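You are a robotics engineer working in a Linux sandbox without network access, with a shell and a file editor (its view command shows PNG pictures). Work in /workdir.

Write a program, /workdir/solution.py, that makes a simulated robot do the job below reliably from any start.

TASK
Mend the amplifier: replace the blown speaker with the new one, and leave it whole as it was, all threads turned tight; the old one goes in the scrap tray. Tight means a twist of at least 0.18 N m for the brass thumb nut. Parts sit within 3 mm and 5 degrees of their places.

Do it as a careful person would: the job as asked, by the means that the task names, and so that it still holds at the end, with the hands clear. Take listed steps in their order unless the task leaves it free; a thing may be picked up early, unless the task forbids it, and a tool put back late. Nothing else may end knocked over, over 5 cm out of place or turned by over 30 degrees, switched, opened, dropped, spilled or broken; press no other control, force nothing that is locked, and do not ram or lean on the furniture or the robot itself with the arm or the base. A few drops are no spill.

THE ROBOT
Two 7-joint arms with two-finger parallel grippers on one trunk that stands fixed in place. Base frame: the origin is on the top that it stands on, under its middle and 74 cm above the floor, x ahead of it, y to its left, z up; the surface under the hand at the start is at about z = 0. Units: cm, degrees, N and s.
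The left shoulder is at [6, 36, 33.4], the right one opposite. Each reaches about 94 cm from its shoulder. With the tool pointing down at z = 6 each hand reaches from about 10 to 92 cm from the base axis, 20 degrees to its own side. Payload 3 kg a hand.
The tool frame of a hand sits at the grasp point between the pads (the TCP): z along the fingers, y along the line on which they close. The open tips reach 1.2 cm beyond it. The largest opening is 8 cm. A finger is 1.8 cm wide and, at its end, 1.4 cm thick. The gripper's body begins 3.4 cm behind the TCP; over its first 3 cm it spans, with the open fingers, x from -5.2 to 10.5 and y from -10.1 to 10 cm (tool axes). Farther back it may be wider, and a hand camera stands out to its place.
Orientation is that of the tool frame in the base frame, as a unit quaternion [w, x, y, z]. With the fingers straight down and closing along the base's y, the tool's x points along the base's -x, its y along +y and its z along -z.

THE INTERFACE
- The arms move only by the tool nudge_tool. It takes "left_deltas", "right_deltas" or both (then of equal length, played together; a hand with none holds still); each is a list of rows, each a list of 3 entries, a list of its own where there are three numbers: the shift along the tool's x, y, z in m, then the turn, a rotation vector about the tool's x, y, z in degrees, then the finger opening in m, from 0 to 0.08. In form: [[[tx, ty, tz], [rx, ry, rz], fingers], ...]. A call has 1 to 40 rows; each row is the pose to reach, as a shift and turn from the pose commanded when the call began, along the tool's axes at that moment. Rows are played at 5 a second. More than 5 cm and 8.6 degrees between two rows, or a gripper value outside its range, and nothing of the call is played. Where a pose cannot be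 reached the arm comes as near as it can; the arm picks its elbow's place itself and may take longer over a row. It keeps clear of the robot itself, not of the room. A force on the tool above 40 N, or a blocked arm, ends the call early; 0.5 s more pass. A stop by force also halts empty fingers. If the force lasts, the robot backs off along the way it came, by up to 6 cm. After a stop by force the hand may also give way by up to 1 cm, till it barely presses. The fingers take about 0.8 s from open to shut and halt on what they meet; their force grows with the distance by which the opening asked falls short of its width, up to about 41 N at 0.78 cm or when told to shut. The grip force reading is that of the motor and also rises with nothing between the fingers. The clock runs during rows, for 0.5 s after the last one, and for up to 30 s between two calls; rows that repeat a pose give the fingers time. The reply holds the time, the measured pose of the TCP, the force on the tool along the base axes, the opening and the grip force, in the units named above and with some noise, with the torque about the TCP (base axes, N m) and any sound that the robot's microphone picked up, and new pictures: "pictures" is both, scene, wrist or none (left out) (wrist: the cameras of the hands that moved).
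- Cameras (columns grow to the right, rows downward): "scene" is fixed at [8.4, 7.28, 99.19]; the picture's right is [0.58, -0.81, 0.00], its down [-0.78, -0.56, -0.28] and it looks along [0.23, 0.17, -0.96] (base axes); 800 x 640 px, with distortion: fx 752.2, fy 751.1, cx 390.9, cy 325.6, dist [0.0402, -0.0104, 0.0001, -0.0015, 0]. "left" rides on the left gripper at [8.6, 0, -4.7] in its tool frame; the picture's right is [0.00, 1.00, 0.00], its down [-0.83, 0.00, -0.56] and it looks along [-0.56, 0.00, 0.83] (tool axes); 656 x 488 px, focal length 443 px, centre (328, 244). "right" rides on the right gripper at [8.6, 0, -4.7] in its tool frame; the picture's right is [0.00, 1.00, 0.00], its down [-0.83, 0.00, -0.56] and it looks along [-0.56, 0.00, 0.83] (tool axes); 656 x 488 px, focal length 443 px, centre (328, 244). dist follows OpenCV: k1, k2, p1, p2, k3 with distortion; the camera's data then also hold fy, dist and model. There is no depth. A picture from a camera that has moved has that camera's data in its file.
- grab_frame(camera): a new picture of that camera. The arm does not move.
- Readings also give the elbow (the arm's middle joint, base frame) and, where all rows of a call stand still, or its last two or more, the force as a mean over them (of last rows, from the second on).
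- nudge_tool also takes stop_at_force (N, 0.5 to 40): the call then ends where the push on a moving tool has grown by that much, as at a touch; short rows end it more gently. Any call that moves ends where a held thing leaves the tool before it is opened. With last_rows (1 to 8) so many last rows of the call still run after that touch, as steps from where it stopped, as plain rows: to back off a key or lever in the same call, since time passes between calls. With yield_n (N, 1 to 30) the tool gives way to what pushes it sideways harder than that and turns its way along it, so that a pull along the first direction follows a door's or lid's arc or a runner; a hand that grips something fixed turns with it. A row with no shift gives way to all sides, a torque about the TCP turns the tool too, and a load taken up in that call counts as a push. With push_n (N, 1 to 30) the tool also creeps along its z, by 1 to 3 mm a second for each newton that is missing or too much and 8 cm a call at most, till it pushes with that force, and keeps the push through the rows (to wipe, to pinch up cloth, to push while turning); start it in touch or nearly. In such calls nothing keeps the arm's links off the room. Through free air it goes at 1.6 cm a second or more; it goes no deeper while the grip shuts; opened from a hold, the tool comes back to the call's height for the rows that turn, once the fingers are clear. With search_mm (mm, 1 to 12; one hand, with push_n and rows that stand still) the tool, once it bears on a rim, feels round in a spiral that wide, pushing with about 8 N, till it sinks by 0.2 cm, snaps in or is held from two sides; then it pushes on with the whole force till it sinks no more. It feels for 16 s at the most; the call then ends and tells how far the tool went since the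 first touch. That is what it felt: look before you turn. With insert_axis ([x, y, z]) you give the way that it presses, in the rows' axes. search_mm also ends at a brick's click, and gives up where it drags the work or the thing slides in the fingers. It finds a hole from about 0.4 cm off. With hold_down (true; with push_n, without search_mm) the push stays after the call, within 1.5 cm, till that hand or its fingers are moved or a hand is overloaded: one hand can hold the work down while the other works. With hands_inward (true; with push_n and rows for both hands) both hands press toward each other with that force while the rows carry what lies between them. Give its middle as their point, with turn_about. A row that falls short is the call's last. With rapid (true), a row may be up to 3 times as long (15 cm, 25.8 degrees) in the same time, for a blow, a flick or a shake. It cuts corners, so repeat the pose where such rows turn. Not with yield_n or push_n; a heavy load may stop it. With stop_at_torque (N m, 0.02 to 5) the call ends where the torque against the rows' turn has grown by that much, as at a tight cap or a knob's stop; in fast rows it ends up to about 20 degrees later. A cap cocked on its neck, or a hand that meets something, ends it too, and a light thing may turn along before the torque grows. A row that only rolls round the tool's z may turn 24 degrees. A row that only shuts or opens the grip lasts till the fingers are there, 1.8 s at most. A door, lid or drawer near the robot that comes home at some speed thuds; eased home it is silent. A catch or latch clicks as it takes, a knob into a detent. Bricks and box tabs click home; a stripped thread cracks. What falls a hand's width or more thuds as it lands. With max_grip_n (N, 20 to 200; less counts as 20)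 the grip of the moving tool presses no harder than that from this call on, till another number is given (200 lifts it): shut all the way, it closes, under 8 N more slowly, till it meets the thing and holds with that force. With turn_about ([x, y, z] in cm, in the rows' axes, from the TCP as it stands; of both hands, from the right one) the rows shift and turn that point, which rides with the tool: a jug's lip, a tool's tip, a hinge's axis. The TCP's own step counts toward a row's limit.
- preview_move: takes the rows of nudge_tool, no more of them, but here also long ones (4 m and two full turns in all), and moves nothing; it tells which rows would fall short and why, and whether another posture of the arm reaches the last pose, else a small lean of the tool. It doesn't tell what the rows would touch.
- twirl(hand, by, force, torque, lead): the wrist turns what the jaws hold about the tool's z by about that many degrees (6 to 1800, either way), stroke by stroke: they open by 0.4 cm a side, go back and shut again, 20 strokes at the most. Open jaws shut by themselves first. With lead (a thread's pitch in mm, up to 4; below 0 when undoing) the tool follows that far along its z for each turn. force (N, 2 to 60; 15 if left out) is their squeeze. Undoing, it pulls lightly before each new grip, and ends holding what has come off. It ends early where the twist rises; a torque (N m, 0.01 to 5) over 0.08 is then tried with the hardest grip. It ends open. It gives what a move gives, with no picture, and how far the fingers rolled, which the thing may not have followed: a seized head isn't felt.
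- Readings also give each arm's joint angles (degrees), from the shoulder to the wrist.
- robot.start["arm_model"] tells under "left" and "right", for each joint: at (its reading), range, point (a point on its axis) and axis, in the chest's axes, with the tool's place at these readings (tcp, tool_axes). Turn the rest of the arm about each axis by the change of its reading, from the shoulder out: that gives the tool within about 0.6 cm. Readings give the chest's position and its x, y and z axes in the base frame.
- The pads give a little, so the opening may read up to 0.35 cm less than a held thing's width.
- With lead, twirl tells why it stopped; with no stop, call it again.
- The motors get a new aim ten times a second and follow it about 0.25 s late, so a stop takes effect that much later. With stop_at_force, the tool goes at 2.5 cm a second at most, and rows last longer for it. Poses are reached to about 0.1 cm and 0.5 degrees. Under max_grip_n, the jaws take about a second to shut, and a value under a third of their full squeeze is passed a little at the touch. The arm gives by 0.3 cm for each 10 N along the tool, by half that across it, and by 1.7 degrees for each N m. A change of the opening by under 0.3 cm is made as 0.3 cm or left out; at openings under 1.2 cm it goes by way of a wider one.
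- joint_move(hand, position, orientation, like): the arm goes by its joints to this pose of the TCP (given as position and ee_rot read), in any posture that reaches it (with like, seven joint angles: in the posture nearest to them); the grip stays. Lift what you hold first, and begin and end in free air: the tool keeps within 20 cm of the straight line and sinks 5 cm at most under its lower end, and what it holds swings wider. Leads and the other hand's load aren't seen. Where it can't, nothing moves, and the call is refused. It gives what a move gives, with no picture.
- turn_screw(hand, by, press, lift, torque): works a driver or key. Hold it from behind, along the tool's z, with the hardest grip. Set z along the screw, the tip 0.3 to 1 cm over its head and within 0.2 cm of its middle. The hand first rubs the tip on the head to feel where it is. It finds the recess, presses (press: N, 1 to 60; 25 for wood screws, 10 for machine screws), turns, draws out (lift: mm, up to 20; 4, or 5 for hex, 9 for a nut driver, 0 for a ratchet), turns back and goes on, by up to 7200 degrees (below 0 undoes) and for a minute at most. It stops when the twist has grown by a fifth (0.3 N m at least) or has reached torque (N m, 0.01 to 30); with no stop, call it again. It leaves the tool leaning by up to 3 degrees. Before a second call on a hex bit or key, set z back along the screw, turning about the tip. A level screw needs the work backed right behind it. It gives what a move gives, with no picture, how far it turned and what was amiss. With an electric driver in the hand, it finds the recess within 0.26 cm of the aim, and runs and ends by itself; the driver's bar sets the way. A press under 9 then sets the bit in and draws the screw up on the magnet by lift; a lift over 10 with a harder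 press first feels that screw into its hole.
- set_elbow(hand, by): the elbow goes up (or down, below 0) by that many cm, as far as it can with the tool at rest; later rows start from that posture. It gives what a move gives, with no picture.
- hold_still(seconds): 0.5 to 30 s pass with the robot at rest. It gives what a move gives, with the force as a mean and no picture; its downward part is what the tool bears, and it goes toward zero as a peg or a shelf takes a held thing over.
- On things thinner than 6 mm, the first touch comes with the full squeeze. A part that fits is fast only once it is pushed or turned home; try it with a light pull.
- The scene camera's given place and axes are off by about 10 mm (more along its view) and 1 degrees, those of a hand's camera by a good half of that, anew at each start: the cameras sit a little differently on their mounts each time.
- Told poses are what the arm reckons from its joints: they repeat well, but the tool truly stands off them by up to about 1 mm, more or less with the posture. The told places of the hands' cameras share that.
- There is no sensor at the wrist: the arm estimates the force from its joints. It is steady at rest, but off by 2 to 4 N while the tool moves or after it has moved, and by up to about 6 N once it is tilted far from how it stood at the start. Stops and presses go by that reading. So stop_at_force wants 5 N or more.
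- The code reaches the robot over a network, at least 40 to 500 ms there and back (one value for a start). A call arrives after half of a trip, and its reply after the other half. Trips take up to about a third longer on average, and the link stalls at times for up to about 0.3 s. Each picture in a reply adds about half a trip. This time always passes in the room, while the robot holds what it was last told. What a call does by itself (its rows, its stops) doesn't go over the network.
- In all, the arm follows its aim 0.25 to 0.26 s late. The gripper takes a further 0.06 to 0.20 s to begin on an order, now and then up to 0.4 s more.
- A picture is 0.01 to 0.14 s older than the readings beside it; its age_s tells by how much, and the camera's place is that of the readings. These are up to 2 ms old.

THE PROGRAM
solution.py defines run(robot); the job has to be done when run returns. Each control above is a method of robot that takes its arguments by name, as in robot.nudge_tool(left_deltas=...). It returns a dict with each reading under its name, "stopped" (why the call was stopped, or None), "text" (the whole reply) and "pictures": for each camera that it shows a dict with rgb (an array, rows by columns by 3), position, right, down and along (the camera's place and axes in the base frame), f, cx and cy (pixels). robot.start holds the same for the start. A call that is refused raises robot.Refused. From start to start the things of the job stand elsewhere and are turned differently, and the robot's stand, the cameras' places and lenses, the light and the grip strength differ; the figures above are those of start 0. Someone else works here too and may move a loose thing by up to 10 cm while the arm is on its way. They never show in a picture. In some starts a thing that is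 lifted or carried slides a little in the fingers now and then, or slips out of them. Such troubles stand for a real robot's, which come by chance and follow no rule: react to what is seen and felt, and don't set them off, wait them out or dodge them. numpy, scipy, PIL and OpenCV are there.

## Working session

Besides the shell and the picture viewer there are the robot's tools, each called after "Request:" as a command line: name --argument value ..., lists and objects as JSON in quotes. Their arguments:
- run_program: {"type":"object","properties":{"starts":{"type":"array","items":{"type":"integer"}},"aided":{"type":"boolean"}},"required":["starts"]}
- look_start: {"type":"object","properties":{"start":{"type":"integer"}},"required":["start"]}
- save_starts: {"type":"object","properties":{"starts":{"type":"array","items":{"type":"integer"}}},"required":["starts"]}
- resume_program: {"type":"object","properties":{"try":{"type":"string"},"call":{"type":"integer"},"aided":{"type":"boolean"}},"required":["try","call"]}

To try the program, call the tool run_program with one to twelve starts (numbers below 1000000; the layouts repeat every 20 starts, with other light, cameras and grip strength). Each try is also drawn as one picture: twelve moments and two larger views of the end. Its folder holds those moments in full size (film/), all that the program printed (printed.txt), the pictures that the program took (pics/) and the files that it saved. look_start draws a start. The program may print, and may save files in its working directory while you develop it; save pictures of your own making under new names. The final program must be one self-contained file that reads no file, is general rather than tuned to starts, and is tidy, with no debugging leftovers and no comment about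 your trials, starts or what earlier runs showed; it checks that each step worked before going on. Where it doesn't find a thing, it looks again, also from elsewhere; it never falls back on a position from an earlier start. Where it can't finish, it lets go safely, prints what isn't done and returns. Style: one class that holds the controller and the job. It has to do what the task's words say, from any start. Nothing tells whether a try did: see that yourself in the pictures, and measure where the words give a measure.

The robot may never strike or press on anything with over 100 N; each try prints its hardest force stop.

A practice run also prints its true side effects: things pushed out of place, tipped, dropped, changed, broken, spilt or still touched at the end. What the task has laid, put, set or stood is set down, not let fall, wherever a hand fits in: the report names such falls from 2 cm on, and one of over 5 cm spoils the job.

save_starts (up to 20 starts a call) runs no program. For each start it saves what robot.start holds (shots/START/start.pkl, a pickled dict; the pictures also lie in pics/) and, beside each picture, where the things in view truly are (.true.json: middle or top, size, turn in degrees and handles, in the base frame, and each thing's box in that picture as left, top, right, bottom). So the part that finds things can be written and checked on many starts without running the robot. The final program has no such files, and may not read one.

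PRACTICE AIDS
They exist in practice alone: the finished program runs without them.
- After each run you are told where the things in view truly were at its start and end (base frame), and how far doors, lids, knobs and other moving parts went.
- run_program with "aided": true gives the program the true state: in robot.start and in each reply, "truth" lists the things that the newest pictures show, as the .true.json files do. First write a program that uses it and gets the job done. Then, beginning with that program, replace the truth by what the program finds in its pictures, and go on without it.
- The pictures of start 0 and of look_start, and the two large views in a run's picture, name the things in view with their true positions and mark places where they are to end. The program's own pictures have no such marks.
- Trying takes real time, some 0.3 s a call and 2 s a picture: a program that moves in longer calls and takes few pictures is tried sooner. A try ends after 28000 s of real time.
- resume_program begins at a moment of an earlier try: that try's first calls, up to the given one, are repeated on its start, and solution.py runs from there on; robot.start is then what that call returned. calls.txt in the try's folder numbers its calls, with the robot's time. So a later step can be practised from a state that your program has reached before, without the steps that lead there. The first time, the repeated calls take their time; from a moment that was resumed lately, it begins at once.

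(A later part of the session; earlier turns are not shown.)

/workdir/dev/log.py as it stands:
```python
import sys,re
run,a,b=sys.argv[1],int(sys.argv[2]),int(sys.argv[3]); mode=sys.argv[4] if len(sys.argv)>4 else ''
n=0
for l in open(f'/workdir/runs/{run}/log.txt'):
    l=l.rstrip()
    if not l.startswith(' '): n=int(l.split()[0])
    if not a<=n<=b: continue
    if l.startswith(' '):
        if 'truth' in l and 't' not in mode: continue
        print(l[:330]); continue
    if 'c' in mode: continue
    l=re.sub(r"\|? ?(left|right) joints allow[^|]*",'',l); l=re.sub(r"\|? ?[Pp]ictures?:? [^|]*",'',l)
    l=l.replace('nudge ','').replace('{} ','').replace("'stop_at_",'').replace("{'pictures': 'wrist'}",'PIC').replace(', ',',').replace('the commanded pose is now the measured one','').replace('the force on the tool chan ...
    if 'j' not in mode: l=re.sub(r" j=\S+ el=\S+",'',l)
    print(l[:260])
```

```bash
cd /workdir; python dev/log.py 032_start39 270 345 t | grep -v "PIC\|n=1 \|12}" | sed "s/('blown[^)]*)//; s/('clamp[^)]*)//; s/('new s[^)]*)//; s/('pract[^)]*)//; s/, , /, /g" | cut -c1-150 | grep -v "STEP" | head -100
```

```text
   # truth [, ('brass t', [30.0, 25.7, 8.8], 68.0, 0), ('brass t', [26.2, -4.0, 1.5], -170.0, 0), ]
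   # spot thumb nut True [26.21 -4.03  0.86][  -0.1    0.2 -180. ] ['1.00/64']
272 t=563.4 r n=15 {force': 8} p=[26.19,-4.02,2.41] F=[-1.2,1.3,2.1] M=[-0.12,0.07,0.22] gap=3.6 g=0.1
274 t=565.8 r n=7 {force': 14} p=[26.18,-4.01,4.34] F=[-1.1,-0.2,-0.7] M=[0.07,-0.01,0.08] gap=1.5 g=0.1 stopped in row 5 (right hand): the held thing
   # TROUBLE LookupError('the thumb nut slipped out of the fingers')
275 t=567.0 r n=3 p=[26.12,-4.07,12.26] F=[-1.0,1.5,0.0] M=[-0.17,0.05,0.05] gap=1.5 g=0.0
276 t=568.6 r n=5 p=[30.75,-3.99,26.08] F=[0.8,0.0,-1.2] M=[-0.02,0.19,0.1] gap=1.5 g=0.0
   # truth [, ('brass t', [30.0, 25.7, 8.8], 68.0, 0), ('brass t', [26.1, -4.0, 1.5], -165.0, 0), ]
   # spot thumb nut True [26.18 -4.09  0.84][  -0.    0. -180.] ['0.98/64']
278 t=571.4 r n=5 p=[26.14,-4.08,12.25] F=[0.0,0.7,0.6] M=[-0.1,0.08,0.0] gap=3.6 g=0.0
   # truth [, ('brass t', [30.0, 25.7, 8.8], 68.0, 0), ('brass t', [26.1, -4.0, 1.5], -165.0, 0), ]
   # spot thumb nut True [26.16 -4.06  0.87][  -0.1    0.2 -180. ] ['1.00/64']
281 t=578.4 r n=15 {force': 8} p=[26.22,-4.06,2.41] F=[-0.7,1.4,0.5] M=[-0.05,-0.05,0.09] gap=3.6 g=0.0
283 t=581.6 r n=7 {force': 14} p=[26.27,-4.05,5.22] F=[-0.7,0.7,-0.5] M=[-0.14,0.01,0.13] gap=2.35 g=36.1
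284 t=582.8 r n=3 p=[26.16,-4.09,12.46] F=[-2.0,0.4,-1.1] M=[-0.1,-0.16,0.1] gap=2.35 g=35.7
285 t=587.9 r n=23 p=[30.0,12.1,13.03] F=[-1.0,0.2,-0.9] M=[0.13,-0.01,0.06] gap=2.3 g=34.7
   # truth [, ('brass t', [30.0, 25.7, 8.8], 68.0, 0), ('brass t', [30.0, 12.2, 11.4], 21.0, 1), ]
   # grip thumb nut [ 0.43 -0.01  1.92][   0.5    0.1 -179.8] ['0.13/45', '0.64/50', '0.90/51', '0.20/44']
   # cab True [29.99 18.92  0.87][0.1 0.  0. ] ['0.76/55']
287 t=593.0 r n=23 p=[27.43,-0.18,12.68] F=[0.4,0.7,0.2] M=[-0.02,0.22,0.07] gap=1.5 g=0.0 heard: thud | stopped in row 18 (right hand): the held thin
   # TROUBLE LookupError('the thumb nut slipped out of the fingers')
288 t=594.7 r n=6 p=[30.96,1.68,26.17] F=[-0.4,-0.2,0.8] M=[0.02,-0.02,-0.04] gap=1.5 g=0.2
   # truth [, ('brass t', [30.0, 25.7, 8.8], 68.0, 0), ('brass t', [27.5, 0.4, 1.5], -106.0, 0), ]
   # spot thumb nut True [27.52  0.33  0.86][   0.    -0.  -137.4] ['1.00/64']
290 t=599.6 r n=12 p=[25.91,0.29,12.15] F=[-0.2,0.0,1.0] M=[0.1,0.11,0.02] gap=0.0 g=32.6
292 t=606.2 r n=7 {force': 5} p=[25.93,0.33,3.34] F=[0.4,0.1,0.7] M=[0.04,0.24,0.13] gap=0.0 g=33.0 stopped in row 7 (right hand): the force on the to
293 t=610.5 r n=18 {'push_n': 4.9} p=[22.68,-1.02,3.06] F=[0.1,0.3,0.8] M=[0.02,0.1,0.15] gap=0.0 g=32.4
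294 t=611.7 r n=3 p=[22.65,-1.03,9.03] F=[1.0,0.6,0.4] M=[0.06,0.26,0.07] gap=0.0 g=32.5
   # TROUBLE LookupError('the thumb nut lay where the fingers could not take it')
295 t=612.7 r n=2 p=[22.69,-1.0,12.2] F=[0.1,0.2,-0.5] M=[0.03,0.19,0.12] gap=0.0 g=32.5
296 t=614.6 r n=6 p=[27.55,4.85,26.19] F=[-1.5,-1.6,-0.1] M=[0.08,0.11,0.19] gap=0.0 g=32.7
   # truth [, ('brass t', [30.0, 25.7, 8.8], 68.0, 0), ('brass t', [26.1, -0.3, 1.5], -106.0, 0), ]
   # spot thumb nut True [26.19 -0.37  0.84][   0.    -0.1 -137.4] ['0.97/64']
298 t=618.6 r n=10 p=[25.55,-1.16,12.22] F=[-0.8,1.0,1.0] M=[-0.14,0.1,0.1] gap=0.0 g=32.3
300 t=625.1 r n=7 {force': 5} p=[25.47,-1.04,3.36] F=[-0.7,-0.1,1.7] M=[0.06,0.03,0.07] gap=0.0 g=32.0 stopped in row 7 (right hand): the force on the
301 t=629.3 r n=18 {'push_n': 5.4} p=[25.53,-4.55,2.94] F=[-0.3,2.3,1.4] M=[-0.07,0.09,0.17] gap=0.0 g=33.0
302 t=630.5 r n=3 p=[25.5,-4.67,8.91] F=[-0.5,0.2,1.2] M=[0.09,0.06,0.13] gap=0.0 g=32.7
   # TROUBLE LookupError('the thumb nut lay where the fingers could not take it')
303 t=631.5 r n=2 p=[25.54,-4.52,12.16] F=[-0.6,-0.5,0.2] M=[0.07,-0.01,0.07] gap=0.0 g=32.2
304 t=633.5 r n=7 p=[28.44,3.5,26.15] F=[-0.8,1.2,1.3] M=[-0.09,-0.03,0.16] gap=0.0 g=32.2
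   # truth [, ('brass t', [30.0, 25.7, 8.8], 68.0, 0), ('brass t', [26.5, -1.1, 1.5], -106.0, 0), ]
   # spot thumb nut True [26.62 -1.16  0.87][   0.     0.  -137.4] ['0.95/64']
306 t=637.0 r n=7 p=[25.33,-0.85,12.2] F=[-0.8,0.4,-0.3] M=[-0.01,0.0,0.07] gap=0.0 g=32.8
308 t=643.8 r n=8 {force': 5} p=[25.35,-0.86,3.37] F=[-0.8,0.1,1.2] M=[0.1,0.08,0.08] gap=0.0 g=32.4 stopped in row 8 (right hand): the force on the t
309 t=647.1 r n=18 {'push_n': 5.4} p=[25.31,-3.21,3.33] F=[-0.6,1.5,1.4] M=[-0.05,0.16,0.15] gap=0.0 g=0.1 stops so far: 1,the hardest at 40 N | stopp
310 t=648.4 r n=3 p=[25.24,-3.19,9.33] F=[0.4,0.6,1.1] M=[0.19,0.15,-0.03] gap=0.0 g=0.1 stops so far: 1,the hardest at 40 N
   # TROUBLE LookupError('the thumb nut lay where the fingers could not take it')
312 t=651.4 r n=7 p=[30.51,1.08,26.15] F=[-0.8,1.2,-0.1] M=[-0.25,0.1,0.2] gap=0.0 g=0.0 stops so far: 1,the hardest at 40 N
   # truth [, ('brass t', [30.0, 25.7, 8.8], 68.0, 0), ('brass t', [26.5, -1.5, 1.5], -105.0, 0), ]
   # spot thumb nut True [26.58 -1.6   0.88][  -0.     0.  -137.4] ['0.97/64']
314 t=654.8 r n=7 p=[25.91,-2.34,12.26] F=[0.4,2.2,1.4] M=[-0.17,0.12,0.14] gap=0.0 g=0.0 stops so far: 1,the hardest at 40 N
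316 t=661.4 r n=7 {force': 5} p=[25.87,-2.29,3.34] F=[-0.8,-0.5,0.7] M=[0.15,-0.02,0.13] gap=0.0 g=0.0 stops so far: 1,the hardest at 40 N | stopped i
317 t=663.3 r n=18 {'push_n': 5.0} p=[25.44,-3.16,3.32] F=[-0.9,-0.3,0.7] M=[0.02,-0.08,0.2] gap=0.0 g=0.1 stops so far: 2,the hardest at 40 N | stopp
318 t=664.4 r n=3 p=[25.41,-3.23,9.34] F=[-1.2,1.2,-1.6] M=[-0.08,-0.11,0.0] gap=0.0 g=0.1 stops so far: 2,the hardest at 40 N
   # TROUBLE LookupError('the thumb nut lay where the fingers could not take it')
320 t=667.3 r n=7 p=[30.51,0.59,26.2] F=[-0.9,0.3,1.1] M=[-0.1,0.07,0.16] gap=0.0 g=0.1 stops so far: 2,the hardest at 40 N
   # truth [, ('brass t', [30.0, 25.7, 8.8], 68.0, 0), ('brass t', [26.5, -1.5, 1.5], -105.0, 0), ]
   # spot thumb nut True [26.59 -1.62  0.9 ][   0.     0.  -137.4] ['0.94/64']
322 t=671.1 r n=7 p=[25.38,-1.27,12.17] F=[-1.7,1.5,1.2] M=[-0.07,0.15,0.01] gap=0.0 g=0.0 stops so far: 2,the hardest at 40 N
324 t=677.7 r n=7 {force': 5} p=[25.33,-1.27,3.34] F=[-1.7,-0.3,0.0] M=[0.05,-0.15,0.07] gap=0.0 g=0.0 stops so far: 2,the hardest at 40 N | stopped i
325 t=681.9 r n=18 {'push_n': 4.9} p=[23.94,-4.5,2.82] F=[0.1,1.2,2.0] M=[-0.03,0.19,-0.02] gap=0.0 g=0.1 stops so far: 2,the hardest at 40 N
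326 t=683.1 r n=3 p=[23.96,-4.55,8.88] F=[-0.4,0.9,0.3] M=[-0.04,0.14,0.03] gap=0.0 g=0.1 stops so far: 2,the hardest at 40 N
   # TROUBLE LookupError('the thumb nut lay where the fingers could not take it')
327 t=684.0 r n=2 p=[23.93,-4.48,12.16] F=[-0.6,-0.2,1.2] M=[0.04,0.13,0.1] gap=0.0 g=0.1 stops so far: 2,the hardest at 40 N
328 t=686.1 r n=7 p=[30.52,0.58,26.18] F=[-1.3,-0.1,0.1] M=[0.0,0.02,0.06] gap=0.0 g=0.1 stops so far: 2,the hardest at 40 N
   # truth [, ('brass t', [30.0, 25.7, 8.8], 68.0, 0), ('brass t', [26.2, -2.1, 1.5], -104.0, 0), ]
   # spot thumb nut True [26.31 -2.13  0.89][  -0.     0.  -137.4] ['1.00/64']
330 t=690.1 r n=9 p=[26.29,-3.71,12.12] F=[-0.3,1.1,-0.6] M=[0.03,0.08,0.11] gap=0.0 g=0.0 stops so far: 2,the hardest at 40 N
332 t=696.9 r n=8 {force': 5} p=[26.25,-3.69,3.31] F=[-1.4,-0.8,3.9] M=[0.0,0.0,-0.03] gap=0.0 g=0.0 stops so far: 2,the hardest at 40 N | stopped in 
333 t=699.5 r n=10 {'push_n': 6.0} p=[26.33,-5.5,3.32] F=[-0.1,4.5,6.1] M=[0.06,0.15,0.17] gap=0.05 g=2.3 stops so far: 2,the hardest at 40 N
334 t=700.7 r n=3 p=[26.32,-5.7,9.11] F=[1.7,1.3,-1.2] M=[-0.02,0.39,-0.04] gap=0.0 g=0.0 stops so far: 2,the hardest at 40 N
   # TROUBLE LookupError('the thumb nut lay where the fingers could not take it')
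335 t=701.7 r n=2 p=[26.29,-5.62,12.21] F=[-1.2,0.3,1.2] M=[0.11,0.01,0.14] gap=0.0 g=0.1 stops so far: 2,the hardest at 40 N
336 t=703.5 r n=6 p=[30.76,-2.2,26.18] F=[-0.3,0.3,0.6] M=[-0.03,0.0,0.06] gap=0.0 g=0.1 stops so far: 2,the hardest at 40 N
   # truth [, ('brass t', [30.0, 25.7, 8.8], 68.0, 0), ('brass t', [26.3, -3.8, 1.5], -104.0, 0), ]
   # spot thumb nut True [26.36 -3.8   0.87][   0.1   -0.1 -137.4] ['0.92/64']
338 t=706.4 r n=5 p=[26.33,-3.83,12.22] F=[-0.7,0.6,1.2] M=[-0.13,0.03,0.09] gap=3.6 g=0.1 stops so far: 2,the hardest at 40 N
   # truth [, ('brass t', [30.0, 25.7, 8.8], 68.0, 0), ('brass t', [26.3, -3.8, 1.5], -104.0, 0), ]
   # spot thumb nut True [26.36 -3.78  0.89][   0.1    0.2 -137.4] ['1.00/64']
341 t=713.4 r n=15 {force': 8} p=[26.39,-3.74,2.35] F=[-1.3,0.7,1.1] M=[-0.02,0.12,0.13] gap=3.6 g=0.1 stops so far: 2,the hardest at 40 N
343 t=716.5 r n=8 {force': 14} p=[26.38,-3.79,5.21] F=[-0.3,0.2,-0.2] M=[0.02,0.06,-0.02] gap=2.35 g=35.4 stops so far: 2,the hardest at 40 N
344 t=717.7 r n=3 p=[26.43,-3.85,12.5] F=[0.5,-0.4,0.5] M=[0.19,0.27,0.19] gap=2.35 g=35.8 stops so far: 2,the hardest at 40 N
345 t=722.8 r n=22 p=[29.96,12.16,12.83] F=[-1.3,1.3,0.0] M=[-0.03,0.03,0.12] gap=2.35 g=35.2 stops so far: 2,the hardest at 40 N
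```

```bash
cd /workdir && wc -l main.py && sed -n 1,420p main.py
```

```text
1262 main.py
"""Replaces the blown speaker of the amplifier with the new one.

Things are found by fitting their outlines to the edges in the hand cameras' pictures.
Lengths are in cm and angles in degrees; a pose is a 4 x 4 matrix in the base frame.
"""
from itertools import chain, product
from types import SimpleNamespace

import cv2
import numpy as np
from scipy.optimize import least_squares
from scipy.spatial.transform import Rotation

# How the colour changes across an edge, from a thing's inside to its outside.
BRIGHTER, DARKER, ANY = (1 / 3, 1 / 3, 1 / 3), (-1 / 3, -1 / 3, -1 / 3), (0, 0, 0)
REDDER, GREENER, LESS_YELLOW, LESS_BLUE = (1, 0, -1), (-1, 1, 0), (0, -1, 1), (0, 0, -1)

# The amplifier, measured from the middle of the speaker's seat at the level of the work board.
FLOOR, BAR_LEVEL, NUT_LEVEL, THREAD_START, STUD_TOP = 1.2, 6.2, 7.1, 7.7, 8.1
STUD_Y, PITCH = 6.8, 0.1
BOARD, TRAY_FLOOR, MAGNET_TOP, HIGHEST = 0.9, 0.4, 5.0, 8.3

# The hand, in the tool frame.
CAMERA_AT, CAMERA_LEAN = np.array([8.6, 0, -4.7]), 34.2
TIP, PALM, FLANGE = 1.2, 3.4, 20.7
# Blocks of its body and a box round them all: from and to which x, to which y, and from how far behind the TCP.
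HAND_BLOCKS = [(-1.8, 1.8, 10.1, PALM), (-3.0, 3.0, 10.1, 5.5), (-5.2, 8, 1.8, 4.45), (6.5, 10.5, 1.8, PALM)]
HAND_BOX = (-5.2, 10.5, 10.1, 3.0)
HAND_CORNERS = [(x, y, -PALM) for x in (-5.2, 10.5) for y in (-10.1, 10.1)] + [
    (x, y, -FLANGE) for x in (-5, 5) for y in (-5, 5)]
STROKE, ROLL_RANGE, WRIST_MIDDLE, REST_HEIGHT = 270, 145, -45, 38
# Nearer to its shoulder than this, an upright hand needs the elbow swung inward by so much.
CRAMPED, SWING = 32.5, 50
UP, NOWHERE = np.array([0.0, 0.0, 1.0]), np.empty((0, 3))

# How freely a fit may change x, y, z and the turns about them.
LOOSE = np.array([1.0, 1.0, 0.3, 1.0, 1.0, 5.0])
STEADY = np.array([0.25, 0.25, 0.05, 0.2, 0.2, 0.6])
IN_HAND = np.array([0.3, 0.3, 0.2, 2.0, 2.0, 3.0])
UNCALIBRATED = np.array([1.0, 1.0, 1.0, 1.5, 1.5, 3.0])

HOVER, ATTEMPTS, TIGHT, CROWDED, WIDE = 6.0, 12, 0.22, 4, 3
# Offsets along the tool's x and y to try when a hole does not slip over its stud.
OFFSETS = [(0, 0)] + [(side * radius * np.cos(angle), side * radius * np.sin(angle))
                      for radius, count in ((0.13, 2), (0.25, 4))
                      for angle in np.linspace(0, np.pi, count, endpoint=False) for side in (1, -1)]


class AmplifierRepair:
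    """Controls the two arms and does the job."""

    def __init__(self, robot):
        self.robot = robot
        self.reading = robot.start
        self.hand = self.worker = 'right'
        self.opening = {hand: min(8.0, robot.start[hand + '_finger_gap']) for hand in ('left', 'right')}
        self.swing = {'left': 0, 'right': 0}
        self.mount = {}
        self.levels = {}
        self.held = None
        self.grip = None
        self.idle_force = 0.0
        self.wary = False
        self.board = None
        self.front = np.inf
        self.to_do = []
        self.make_things()

    # ------------------------------------------------------------------ geometry

    @staticmethod
    def frame(x=0.0, y=0.0, z=0.0, rx=0.0, ry=0.0, rz=0.0):
        pose = np.eye(4)
        pose[:3, :3] = Rotation.from_rotvec([rx, ry, rz], degrees=True).as_matrix()
        pose[:3, 3] = x, y, z
        return pose

    @staticmethod
    def apply(pose, points):
        return np.asarray(points) @ pose[:3, :3].T + pose[:3, 3]

    @staticmethod
    def heading(pose):
        return np.degrees(np.arctan2(-pose[0, 1], pose[1, 1]))

    @staticmethod
    def tilt(pose):
        return np.degrees(np.arccos(min(1.0, abs(pose[2, 2]))))

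    @staticmethod
    def wrap(angle, period=360):
        return (angle + period / 2) % period - period / 2

    def upright(self, pose):
        return self.frame(*pose[:3, 3], rz=self.heading(pose))

    def downward(self, position, yaw, lean=0.0):
        """The tool's pose with the fingers down, leaning toward the side away from the camera."""
        return self.frame(*position, rz=yaw) @ self.frame(ry=180 + lean)

    # ------------------------------------------------------------------ outlines
    # A row of an outline: x, y, top, foot, outward normal (2), slope, edge radius, colour change (3).
    # Where a side faces the camera, its edge is seen at the foot, otherwise at the top.

    @staticmethod
    def circle(radius, top, foot, change, count, y=0.0, rounded=0.0):
        angles = np.linspace(0, 2 * np.pi, count, endpoint=False)
        return np.array([[radius * c, y + radius * s, top, foot, c, s, 0, rounded, *change]
                         for c, s in zip(np.cos(angles), np.sin(angles))])

    @staticmethod
    def line(start, end, change, count, depth=0.0, rounded=0.0):
        """A straight edge whose outside lies to the right."""
        dx, dy, dz = np.subtract(end, start) / np.hypot(end[0] - start[0], end[1] - start[1])
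        return np.array([[x, y, z, z - depth, dy, -dx, dz, rounded, *change]
                         for x, y, z in np.linspace(start, end, count)])

    def box(self, near, far, half, top, foot, change, corner, spacing, rounded=0.0):
        sides = [((far, corner - half), (far, half - corner)), ((far - corner, half), (near + corner, half)),
                 ((near, half - corner), (near, corner - half)), ((near + corner, -half), (far - corner, -half))]
        return np.vstack([self.line((*a, top), (*b, top), change, max(5, int(np.hypot(*np.subtract(a, b)) / spacing)),
                                    top - foot, rounded) for a, b in sides])

    @staticmethod
    def moved(outline, angle=0.0, lift=0.0):
        turn = Rotation.from_euler('z', angle, degrees=True).as_matrix()[:2, :2]
        return np.c_[outline[:, :2] @ turn.T, outline[:, 2:4] + lift, outline[:, 4:6] @ turn.T, outline[:, 6:]]

    def make_things(self):
        """Describes each thing: its outline, a coarser one to search with, and how it is gripped.

        Lifts are the heights to search at, and roam is how far from the board a lost part is looked for.
        Awkward grips (a lean, a shift along the part and a lift) are for when a plain grip has no room.
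        """
        def thing(name, **details):
            usual = dict(pose=None, place=None, located=False, magnet=False, toppled=False, shapes=[{}],
                         lifts=(0, 5.4), roam=30, body=details['sketch'])
            return SimpleNamespace(name=name, **{**usual, **details})

        bar = self.box(-1.11, 1.11, 8.17, 0.9, 0, REDDER, 0.5, 0.5, 0.07)
        holes = [self.circle(-0.315, 0.9, 0.9, LESS_BLUE, 16, y) for y in (-STUD_Y, STUD_Y)]
        self.bar = thing('clamp bar', outline=np.vstack([bar, *holes]), sketch=bar[::2], step=0.5, period=180,
                         rise=1.4, width=2.13, open=3.6, squeeze=1.0,
                         awkward_grips=list(product((0, -12, 40), (0, -3, 3, -6, 6), [0])))

        nut = self.circle(1.285, 1.2, 0, LESS_YELLOW, 48, rounded=0.08)
        face = [[1.285 * np.sin(a), 0.6, 1.285 * (1 + np.cos(a)), 1.285 * (1 - np.cos(a)), 0, 1, 0, 0, *LESS_YELLOW]
                for a in np.linspace(-1, 1, 12)]
        wheel = np.vstack([face, self.line((1.285, -0.45, 2.57), (1.285, 0.45, 2.57), LESS_YELLOW, 8, 2.57, 1.285)])
        wheel = np.vstack([wheel, self.moved(wheel, 180)])
        on_face = dict(outline=np.vstack([nut, self.circle(-0.31, 1.2, 1.2, DARKER, 16)]), sketch=nut[::2], period=0,
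                       toppled=False, lifts=(0, 2.2, 5.4), roam=12)
        on_rim = dict(outline=wheel, sketch=wheel[::2], period=180, toppled=True, lifts=(0,), roam=4)
        self.nuts = [thing('thumb nut', **on_face, shapes=[on_face, on_rim], step=0.25, rise=1.5, width=2.4, open=3.6,
                           squeeze=1.5, awkward_grips=[(0, 0, 0.55), (-12, 0, 0.25)], stud=y, on_stud=True)
                     for y in (-STUD_Y, STUD_Y)]

        rim = self.box(-5.9, 9.9, 10.4, 6.6, 6.6, BRIGHTER, 0.5, 0.5)
        walls = self.box(-7.085, 11.085, 11.585, 6.6, 0, GREENER, 1.2, 0.9, 0.5)
        outside = self.box(-7.085, 11.085, 11.585, 6.6, 0, ANY, 0.2, 0.5)
        electronics = self.line((7, -10, 4), (7, 10, 4), ANY, 40)
        self.cabinet = thing('cabinet', outline=np.vstack([rim, walls]), sketch=np.vstack([rim[::5], walls[::3]]),
                             step=0.8, period=360, lifts=(0, -1, 1), roam=None,
                             body=np.vstack([rim, outside, self.moved(outside[::2], lift=-5.4), electronics]))

        tray = self.box(-8, 8, 8, 2.2, 0, GREENER, 1.5, 0.8, 0.3)
        self.tray = thing('scrap tray', outline=tray, sketch=tray[::2], step=0.8, period=90, lifts=(0,),
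                          roam=None, body=self.box(-8, 8, 8, 2.2, 0, ANY, 0.3, 0.4))

        cap = self.circle(2.475, MAGNET_TOP, MAGNET_TOP, DARKER, 36)
        window = np.vstack([self.circle(4.56, 0.45, 0.45, BRIGHTER, 72)[4:9],
                            self.line((4.3, 0.81, 0.98), (3.0, 0.81, 2.23), DARKER, 5),
                            self.moved(self.line((3.0, -0.81, 2.23), (4.3, -0.81, 0.98), DARKER, 5), 60)])
        windows = np.vstack([self.moved(window, 60 * k) for k in range(6)])
        speaker = np.vstack([cap, windows, self.circle(5.15, 0.45, 0, ANY, 36)[2:-1]])
        self.old, self.new = (thing(name, outline=speaker, sketch=np.vstack([cap[::2], windows[::2]]), body=speaker,
                                    step=0.4, period=60, magnet=True, rise=4.45, width=5.4, open=7.4, squeeze=0.0,
                                    awkward_grips=[(34, 0, 0)]) for name in ('blown speaker', 'new speaker'))
        block = self.box(3.8, 5.4, 1.31, 1.2, 1.2, DARKER, 0.15, 0.2)
        self.terminal = block[(block[:, 0] < 4.6) & (abs(block[:, 1]) > 0.85)]

    def is_nut(self, thing):
        return any(thing is nut for nut in self.nuts)

    # ------------------------------------------------------------------ vision

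    def view_of(self, picture, tool, gap):
        axes = np.array([picture['right'], picture['down'], picture['along']], float).T
        told = np.eye(4)
        told[:3, :3], told[:3, 3] = Rotation.from_matrix(axes).as_matrix(), self.apply(tool, CAMERA_AT)
        image = cv2.GaussianBlur(picture['rgb'].astype(np.float32), (0, 0), 0.7)
        return SimpleNamespace(image=image, log=np.log(cv2.GaussianBlur(image, (0, 0), 1.0) + 15), told=told,
                               camera=told @ self.frame(*self.mount.get(self.hand, np.zeros(6))),
                               f=picture['f'], centre=np.array([picture['cx'], picture['cy']]),
                               tool=tool, gap=gap)

    @staticmethod
    def project(view, points, camera=None):
        camera = view.camera if camera is None else camera
        local = (points - camera[:3, 3]) @ camera[:3, :3]
        return local[..., :2] / np.maximum(local[..., 2:], 0.5) * view.f + view.centre

    @staticmethod
    def sight(view, pose):
        line = (pose - view.camera)[:3, 3]
        return line / np.linalg.norm(line)

    @staticmethod
    def sample(image, pixels):
        """The nearest pixels' values, and which of them lie in the picture."""
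        index = np.floor(pixels).astype(int)
        kept = np.clip(index, 2, np.array(image.shape[1::-1]) - 3)
        return image[kept[..., 1], kept[..., 0]], (kept == index).all(-1)

    def unhidden(self, view, thing):
        """The part of the picture where neither the fingers nor another held thing is in the way."""
        solids = [self.apply(view.tool, [(x, side * (view.gap / 2 + y), z) for x in (-1, 1)
                                         for y, z in ((0, TIP), (1.5, TIP), (0, -PALM), (3.2, -PALM))])
                  for side in (-1, 1)]
        if self.held is not None and self.held is not thing:
            rows = self.held.outline
            solids.append(self.apply(view.tool @ self.grip, np.vstack([rows[:, [0, 1, 2]], rows[:, [0, 1, 3]]])))
        mask = np.ones(view.image.shape[:2], np.uint8)
        for solid in solids:
            cv2.fillConvexPoly(mask, cv2.convexHull(self.project(view, solid).astype(np.int32)), 0)
        return cv2.erode(mask, np.ones((11, 11), np.uint8))

    def edge_points(self, view, thing, outline, pose):
        """The outline's points as this view sees them, in the thing's frame, and which a magnet doesn't hide."""
        eye = self.apply(np.linalg.inv(pose), view.camera[:3, 3])
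        normals, radius = outline[:, 4:6], outline[:, 7]
        slant = np.arctan2(((eye[:2] - outline[:, :2]) * normals).sum(1), eye[2] - outline[:, 2])
        heights = np.where(slant > 0, outline[:, 3] + radius, outline[:, 2] - radius) - radius * np.sin(slant)
        points = np.c_[outline[:, :2] - normals * (radius * (1 - np.cos(slant)))[:, None], heights]
        clear = np.ones(len(points), bool)
        for level in (3.0, 3.9, 4.8) if thing.magnet else ():
            passing = points + (eye - points) * ((level - heights) / (eye[2] - heights))[:, None]
            clear &= (heights > level) | (np.hypot(passing[:, 0], passing[:, 1]) > 2.85)
        return points, clear

    def scores(self, view, mask, outline, pose, shifts, probe):
        """How well the colour changes across the outline agree with the picture, for each shift."""
        normals = outline[:, 4:6] @ pose[:3, :2].T
        tops = self.apply(pose, outline[:, :3] - outline[:, 7:8] * UP) + shifts[:, None]
        facing = ((view.camera[:3, 3] - tops) * normals).sum(-1) > 0
        points = tops + (facing * (outline[:, 3] - outline[:, 2] + 2 * outline[:, 7]))[..., None] * pose[:3, 2]
        outer, inner = (self.project(view, points + side * probe * normals) for side in (1, -1))
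        change = ((self.sample(view.log, outer)[0] - self.sample(view.log, inner)[0]) * outline[:, 8:]).sum(-1)
        free, inside = self.sample(mask, (outer + inner) / 2)
        seen = inside & (free > 0)
        return (np.tanh(change / 0.3) * seen).sum(1) / np.maximum(seen.sum(1), 0.7 * len(outline))

    def search(self, view, thing, pose, span, turn, step):
        """The best poses on a grid round the given one, within span cm and turn degrees."""
        mask = self.unhidden(view, thing)
        grid = step * np.arange(-int(span / step), int(span / step) + 1)
        shifts = np.array([(x, y, 0) for x in grid for y in grid])
        if span > WIDE:
            if thing.roam and self.board is not None:
                shifts = shifts[self.off_board(pose[:3, 3] + shifts) < thing.roam]
                shifts[:, 2] = self.ground(pose[:3, 3] + shifts) - self.level
            shifts = shifts[self.sample(mask, self.project(view, pose[:3, 3] + shifts))[1]]
        if not len(shifts):
            return []
        outline = thing.sketch if step >= thing.step else thing.outline
        turn = min(turn, thing.period / 2)
        notch = np.degrees(1.3 * step / np.hypot(*outline[:, :2].T).max())
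        angles = np.linspace(-turn, turn, 2 * int(np.ceil(turn / notch)) + 1)
        table = np.array([self.scores(view, mask, outline, pose @ self.frame(rz=angle), shifts, 0.7 * step)
                          for angle in angles])
        found = []
        for _ in range(4 if span > WIDE else 1):
            i, j = np.unravel_index(table.argmax(), table.shape)
            found.append(self.frame(*shifts[j]) @ pose @ self.frame(rz=angles[i]))
            table[:, np.linalg.norm(shifts - shifts[j], axis=1) < 2] = -1
        return found

    def edges(self, view, mask, thing, outline, pose, reach):
        """Looks for each outline point's edge up to reach pixels to either side of it."""
        local, clear = self.edge_points(view, thing, outline, pose)
        pixels = self.project(view, self.apply(pose, local))
        along = np.c_[-outline[:, 5], outline[:, 4], outline[:, 6]]
        tangents = self.project(view, self.apply(pose, local + 0.01 * along)) - pixels
        tangents /= np.linalg.norm(tangents, axis=1, keepdims=True) + 1e-9
        normals = np.c_[-tangents[:, 1], tangents[:, 0]]
        steps = np.arange(-reach - 1.5, reach + 1.6, 0.5)
        profile = 0
        for side in (-1.5, 0, 1.5):
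            at = (pixels + side * tangents - 0.5)[:, None] + steps[:, None] * normals[:, None]
            profile = profile + cv2.remap(view.image, at.astype(np.float32), None, cv2.INTER_LINEAR,
                                          borderMode=cv2.BORDER_REPLICATE) / 3
        slope = profile[:, 2:] - profile[:, :-2]
        strength = np.where(outline[:, 8:].any(1, keepdims=True), (slope * outline[:, None, 8:]).sum(-1),
                            np.linalg.norm(slope, axis=-1) / 1.7)
        peak = strength[:, 1:-1].argmax(1) + 1
        before, top, after = (strength[np.arange(len(peak)), peak + k] for k in (-1, 0, 1))
        shift = steps[peak + 1] + 0.25 * (before - after) / np.minimum(before - 2 * top + after, -1e-6)
        free, inside = self.sample(mask, pixels)
        seen = clear & inside & (free > 0)
        hit = seen & (top > 2.5) & (top >= before) & (top >= after)
        return SimpleNamespace(view=view, points=local[hit], pixels=(pixels + shift[:, None] * normals)[hit],
                               normals=normals[hit], seen=seen.sum())

    def misses(self, edges, pose, camera=None):
        pixels = self.project(edges.view, self.apply(pose, edges.points), camera)
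        return ((pixels - edges.pixels) * edges.normals).sum(1)

    @staticmethod
    def soften(misses, scale):
        """Residuals in which stray edges count little."""
        return np.sign(misses) * np.sqrt(np.log1p((misses / scale) ** 2))

    def fit(self, view, thing, pose, slack, sigma):
        """Refines a pose that is within slack cm; sigma tells how freely each of its six values may change."""
        outline, mask = thing.outline, self.unhidden(view, thing)
        distance = np.median(np.linalg.norm(self.apply(pose, outline[:, :3]) - view.camera[:3, 3], axis=1))
        pixel = distance / view.f
        change = np.zeros(6)
        for reach in np.round(np.geomspace(max(3.0, slack / pixel), 2.0, 4)):
            edges = self.edges(view, mask, thing, outline, pose @ self.frame(*change), reach)
            scale = max(0.8, reach / 4)
            change = least_squares(
                lambda c: np.r_[0.5 * self.soften(self.misses(edges, pose @ self.frame(*c)), scale), c / sigma],
                change, x_scale=sigma, max_nfev=12).x
        pose = pose @ self.frame(*change)
        close = (abs(self.misses(edges, pose)) < 1.0 + 0.015 / pixel).sum()
        return SimpleNamespace(pose=pose, edges=edges, share=close / max(edges.seen, 0.3 * len(outline)))

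    def is_itself(self, view, thing, pose):
        """Tells a thing from others of its shape: by its colour, a speaker's label or the other nut's place."""
        patch = self.circle(1.8, MAGNET_TOP, 0, ANY, 24) if thing.magnet else self.circle(0.45, 1.3, 0, ANY, 24)
        colours = self.sample(view.log, self.project(view, self.apply(pose, patch[:, :3])))[0]
        red, yellow = np.median(colours[:, :2] - colours[:, 1:], axis=0)
        if thing.magnet:
            return (red > 0.6) == (thing is self.old)
        if thing is self.bar:
            return yellow < -0.2
        if thing.toppled and (red > 0.42 or yellow < 0.55):
            return False
        return not (self.is_nut(thing) and any(
            np.linalg.norm(np.cross((nut.pose - pose)[:3, 3], self.sight(view, pose))) < 1.5
            for nut in self.nuts if nut is not thing))

    def with_terminal(self, view, speaker, pose):
        """The speaker's pose turned to the spoke that bears the terminal block, or None if that doesn't show."""
        mask = self.unhidden(view, speaker)
        poses = [pose @ self.frame(rz=60 * k) for k in range(6)]
        marks = np.array([self.scores(view, mask, self.terminal, each, np.zeros((1, 3)), 0.2)[0] for each in poses])
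        best, second = np.sort(marks)[:-3:-1]
        return poses[marks.argmax()] if best > 0.5 and best - second > 0.25 else None

    def spot(self, view, thing, guess, span, turn, sigma=LOOSE):
        """Looks for a thing in one picture. Notes its pose and returns the fit, or None."""
        poses = (self.search(view, thing, rough, thing.step, 2, thing.step / 3)[0]
                 for lift in (thing.lifts if span > 2 else (0,))
                 for rough in self.search(view, thing, self.raised(guess, lift), span, turn, thing.step))
        best, share = None, 0.7 if span > WIDE else 0.5
        for pose in chain(poses, [guess]):
            fit = self.fit(view, thing, pose, thing.step / 2, sigma)
            if fit.share > share and self.is_itself(view, thing, fit.pose):
                best, share = fit, fit.share
            if share > 0.8:
                break
        if best is None:
            return None
        pose = self.with_terminal(view, thing, best.pose) if thing is self.new and turn > 30 else best.pose
        thing.pose, thing.located = best.pose if pose is None else pose, pose is not None
        return best if thing.located else None

    def spot_cabinet(self, view):
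        """Follows the small shifts of the cabinet; False if it isn't where it was."""
        standing = self.frame(*self.cabinet.pose[:2, 3], self.level, rz=self.heading(self.cabinet.pose))
        fit = self.fit(view, self.cabinet, standing, 0.3, STEADY)
        if fit.share > 0.45:
            self.cabinet.pose = fit.pose
        return fit.share > 0.45

    def measure_grip(self, view):
        """Notes how the held part lies in the fingers; False if that doesn't show."""
        part, expected = self.held, view.tool @ self.grip
        fits = [self.fit(view, part, expected, 0.15, IN_HAND)]
        for drop in (0.0, 0.4, -0.4, 0.8, 1.2, 1.6):
            if drop < 0.5 or max(fit.share for fit in fits) < 0.65:
                pose = self.search(view, part, self.raised(expected, -drop), 0.9, 8, 0.12)[0]
                fits.append(self.fit(view, part, pose, 0.2, IN_HAND))
        best = max(fits, key=lambda fit: fit.share - 0.2 * np.linalg.norm((fit.pose - expected)[:3, 3]))
        if best.share < 0.55:
            return False
        pose = self.upright(best.pose) if self.tilt(best.pose) < 2 else best.pose
        if self.is_nut(part):  # so small a thing tells its distance poorly
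            sight = self.sight(view, pose)
            pose = self.frame(*(sight * ((expected - pose)[:3, 3] @ sight))) @ pose
        self.grip = np.linalg.inv(view.tool) @ pose
        return True

    def board_in_scene(self):
        """The middle of what the scene camera shows of the green board, or None."""
        picture = self.robot.start['pictures']['scene']
        view = self.view_of(picture, np.eye(4), 0)
        view.camera[:3, 3] = picture['position']
        points = np.array([(x, y, BOARD) for x in range(10, 80) for y in range(-60, 61)])
        colours, inside = self.sample(view.log, self.project(view, points))
        green = inside & (colours[:, 1] - colours[:, 0] > 0.2) & (colours[:, 1] > colours[:, 2] - 0.05)
        return np.median(points[green], axis=0) if green.sum() > 100 else None

    def map_board(self, view):
        """Notes, on a 1 cm grid round the cabinet, where the board is bare but for the new speaker."""
        def hue(points):
            colours, inside = self.sample(view.log, self.project(view, self.apply(self.cabinet.pose, points)))
            return colours[..., 1:] - colours[..., :1], inside

        green = np.median(hue(self.box(-9, 13, 13.5, 0, 0, ANY, 0, 1.0)[:, :3])[0], axis=0)
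        grid = np.array([[(x, y, 0) for y in range(-40, 41)] for x in range(-40, 41)])
        hues, inside = hue(grid)
        bare = inside & (np.linalg.norm(hues - green, axis=-1) < 0.3)
        bare = cv2.morphologyEx(bare.astype(np.uint8), cv2.MORPH_OPEN, np.ones((3, 3), np.uint8))
        whole = cv2.fillConvexPoly(bare.copy(), cv2.convexHull(cv2.findNonZero(bare)), 1)
        bare |= whole & (np.linalg.norm(self.apply(self.cabinet.pose, grid) - self.new.pose[:3, 3], axis=-1) < 9)
        self.board = SimpleNamespace(bare=bare, away=cv2.distanceTransform(1 - whole, cv2.DIST_L2, 3),
                                     pose=self.upright(self.cabinet.pose) @ self.frame(-40.5, -40.5))
```

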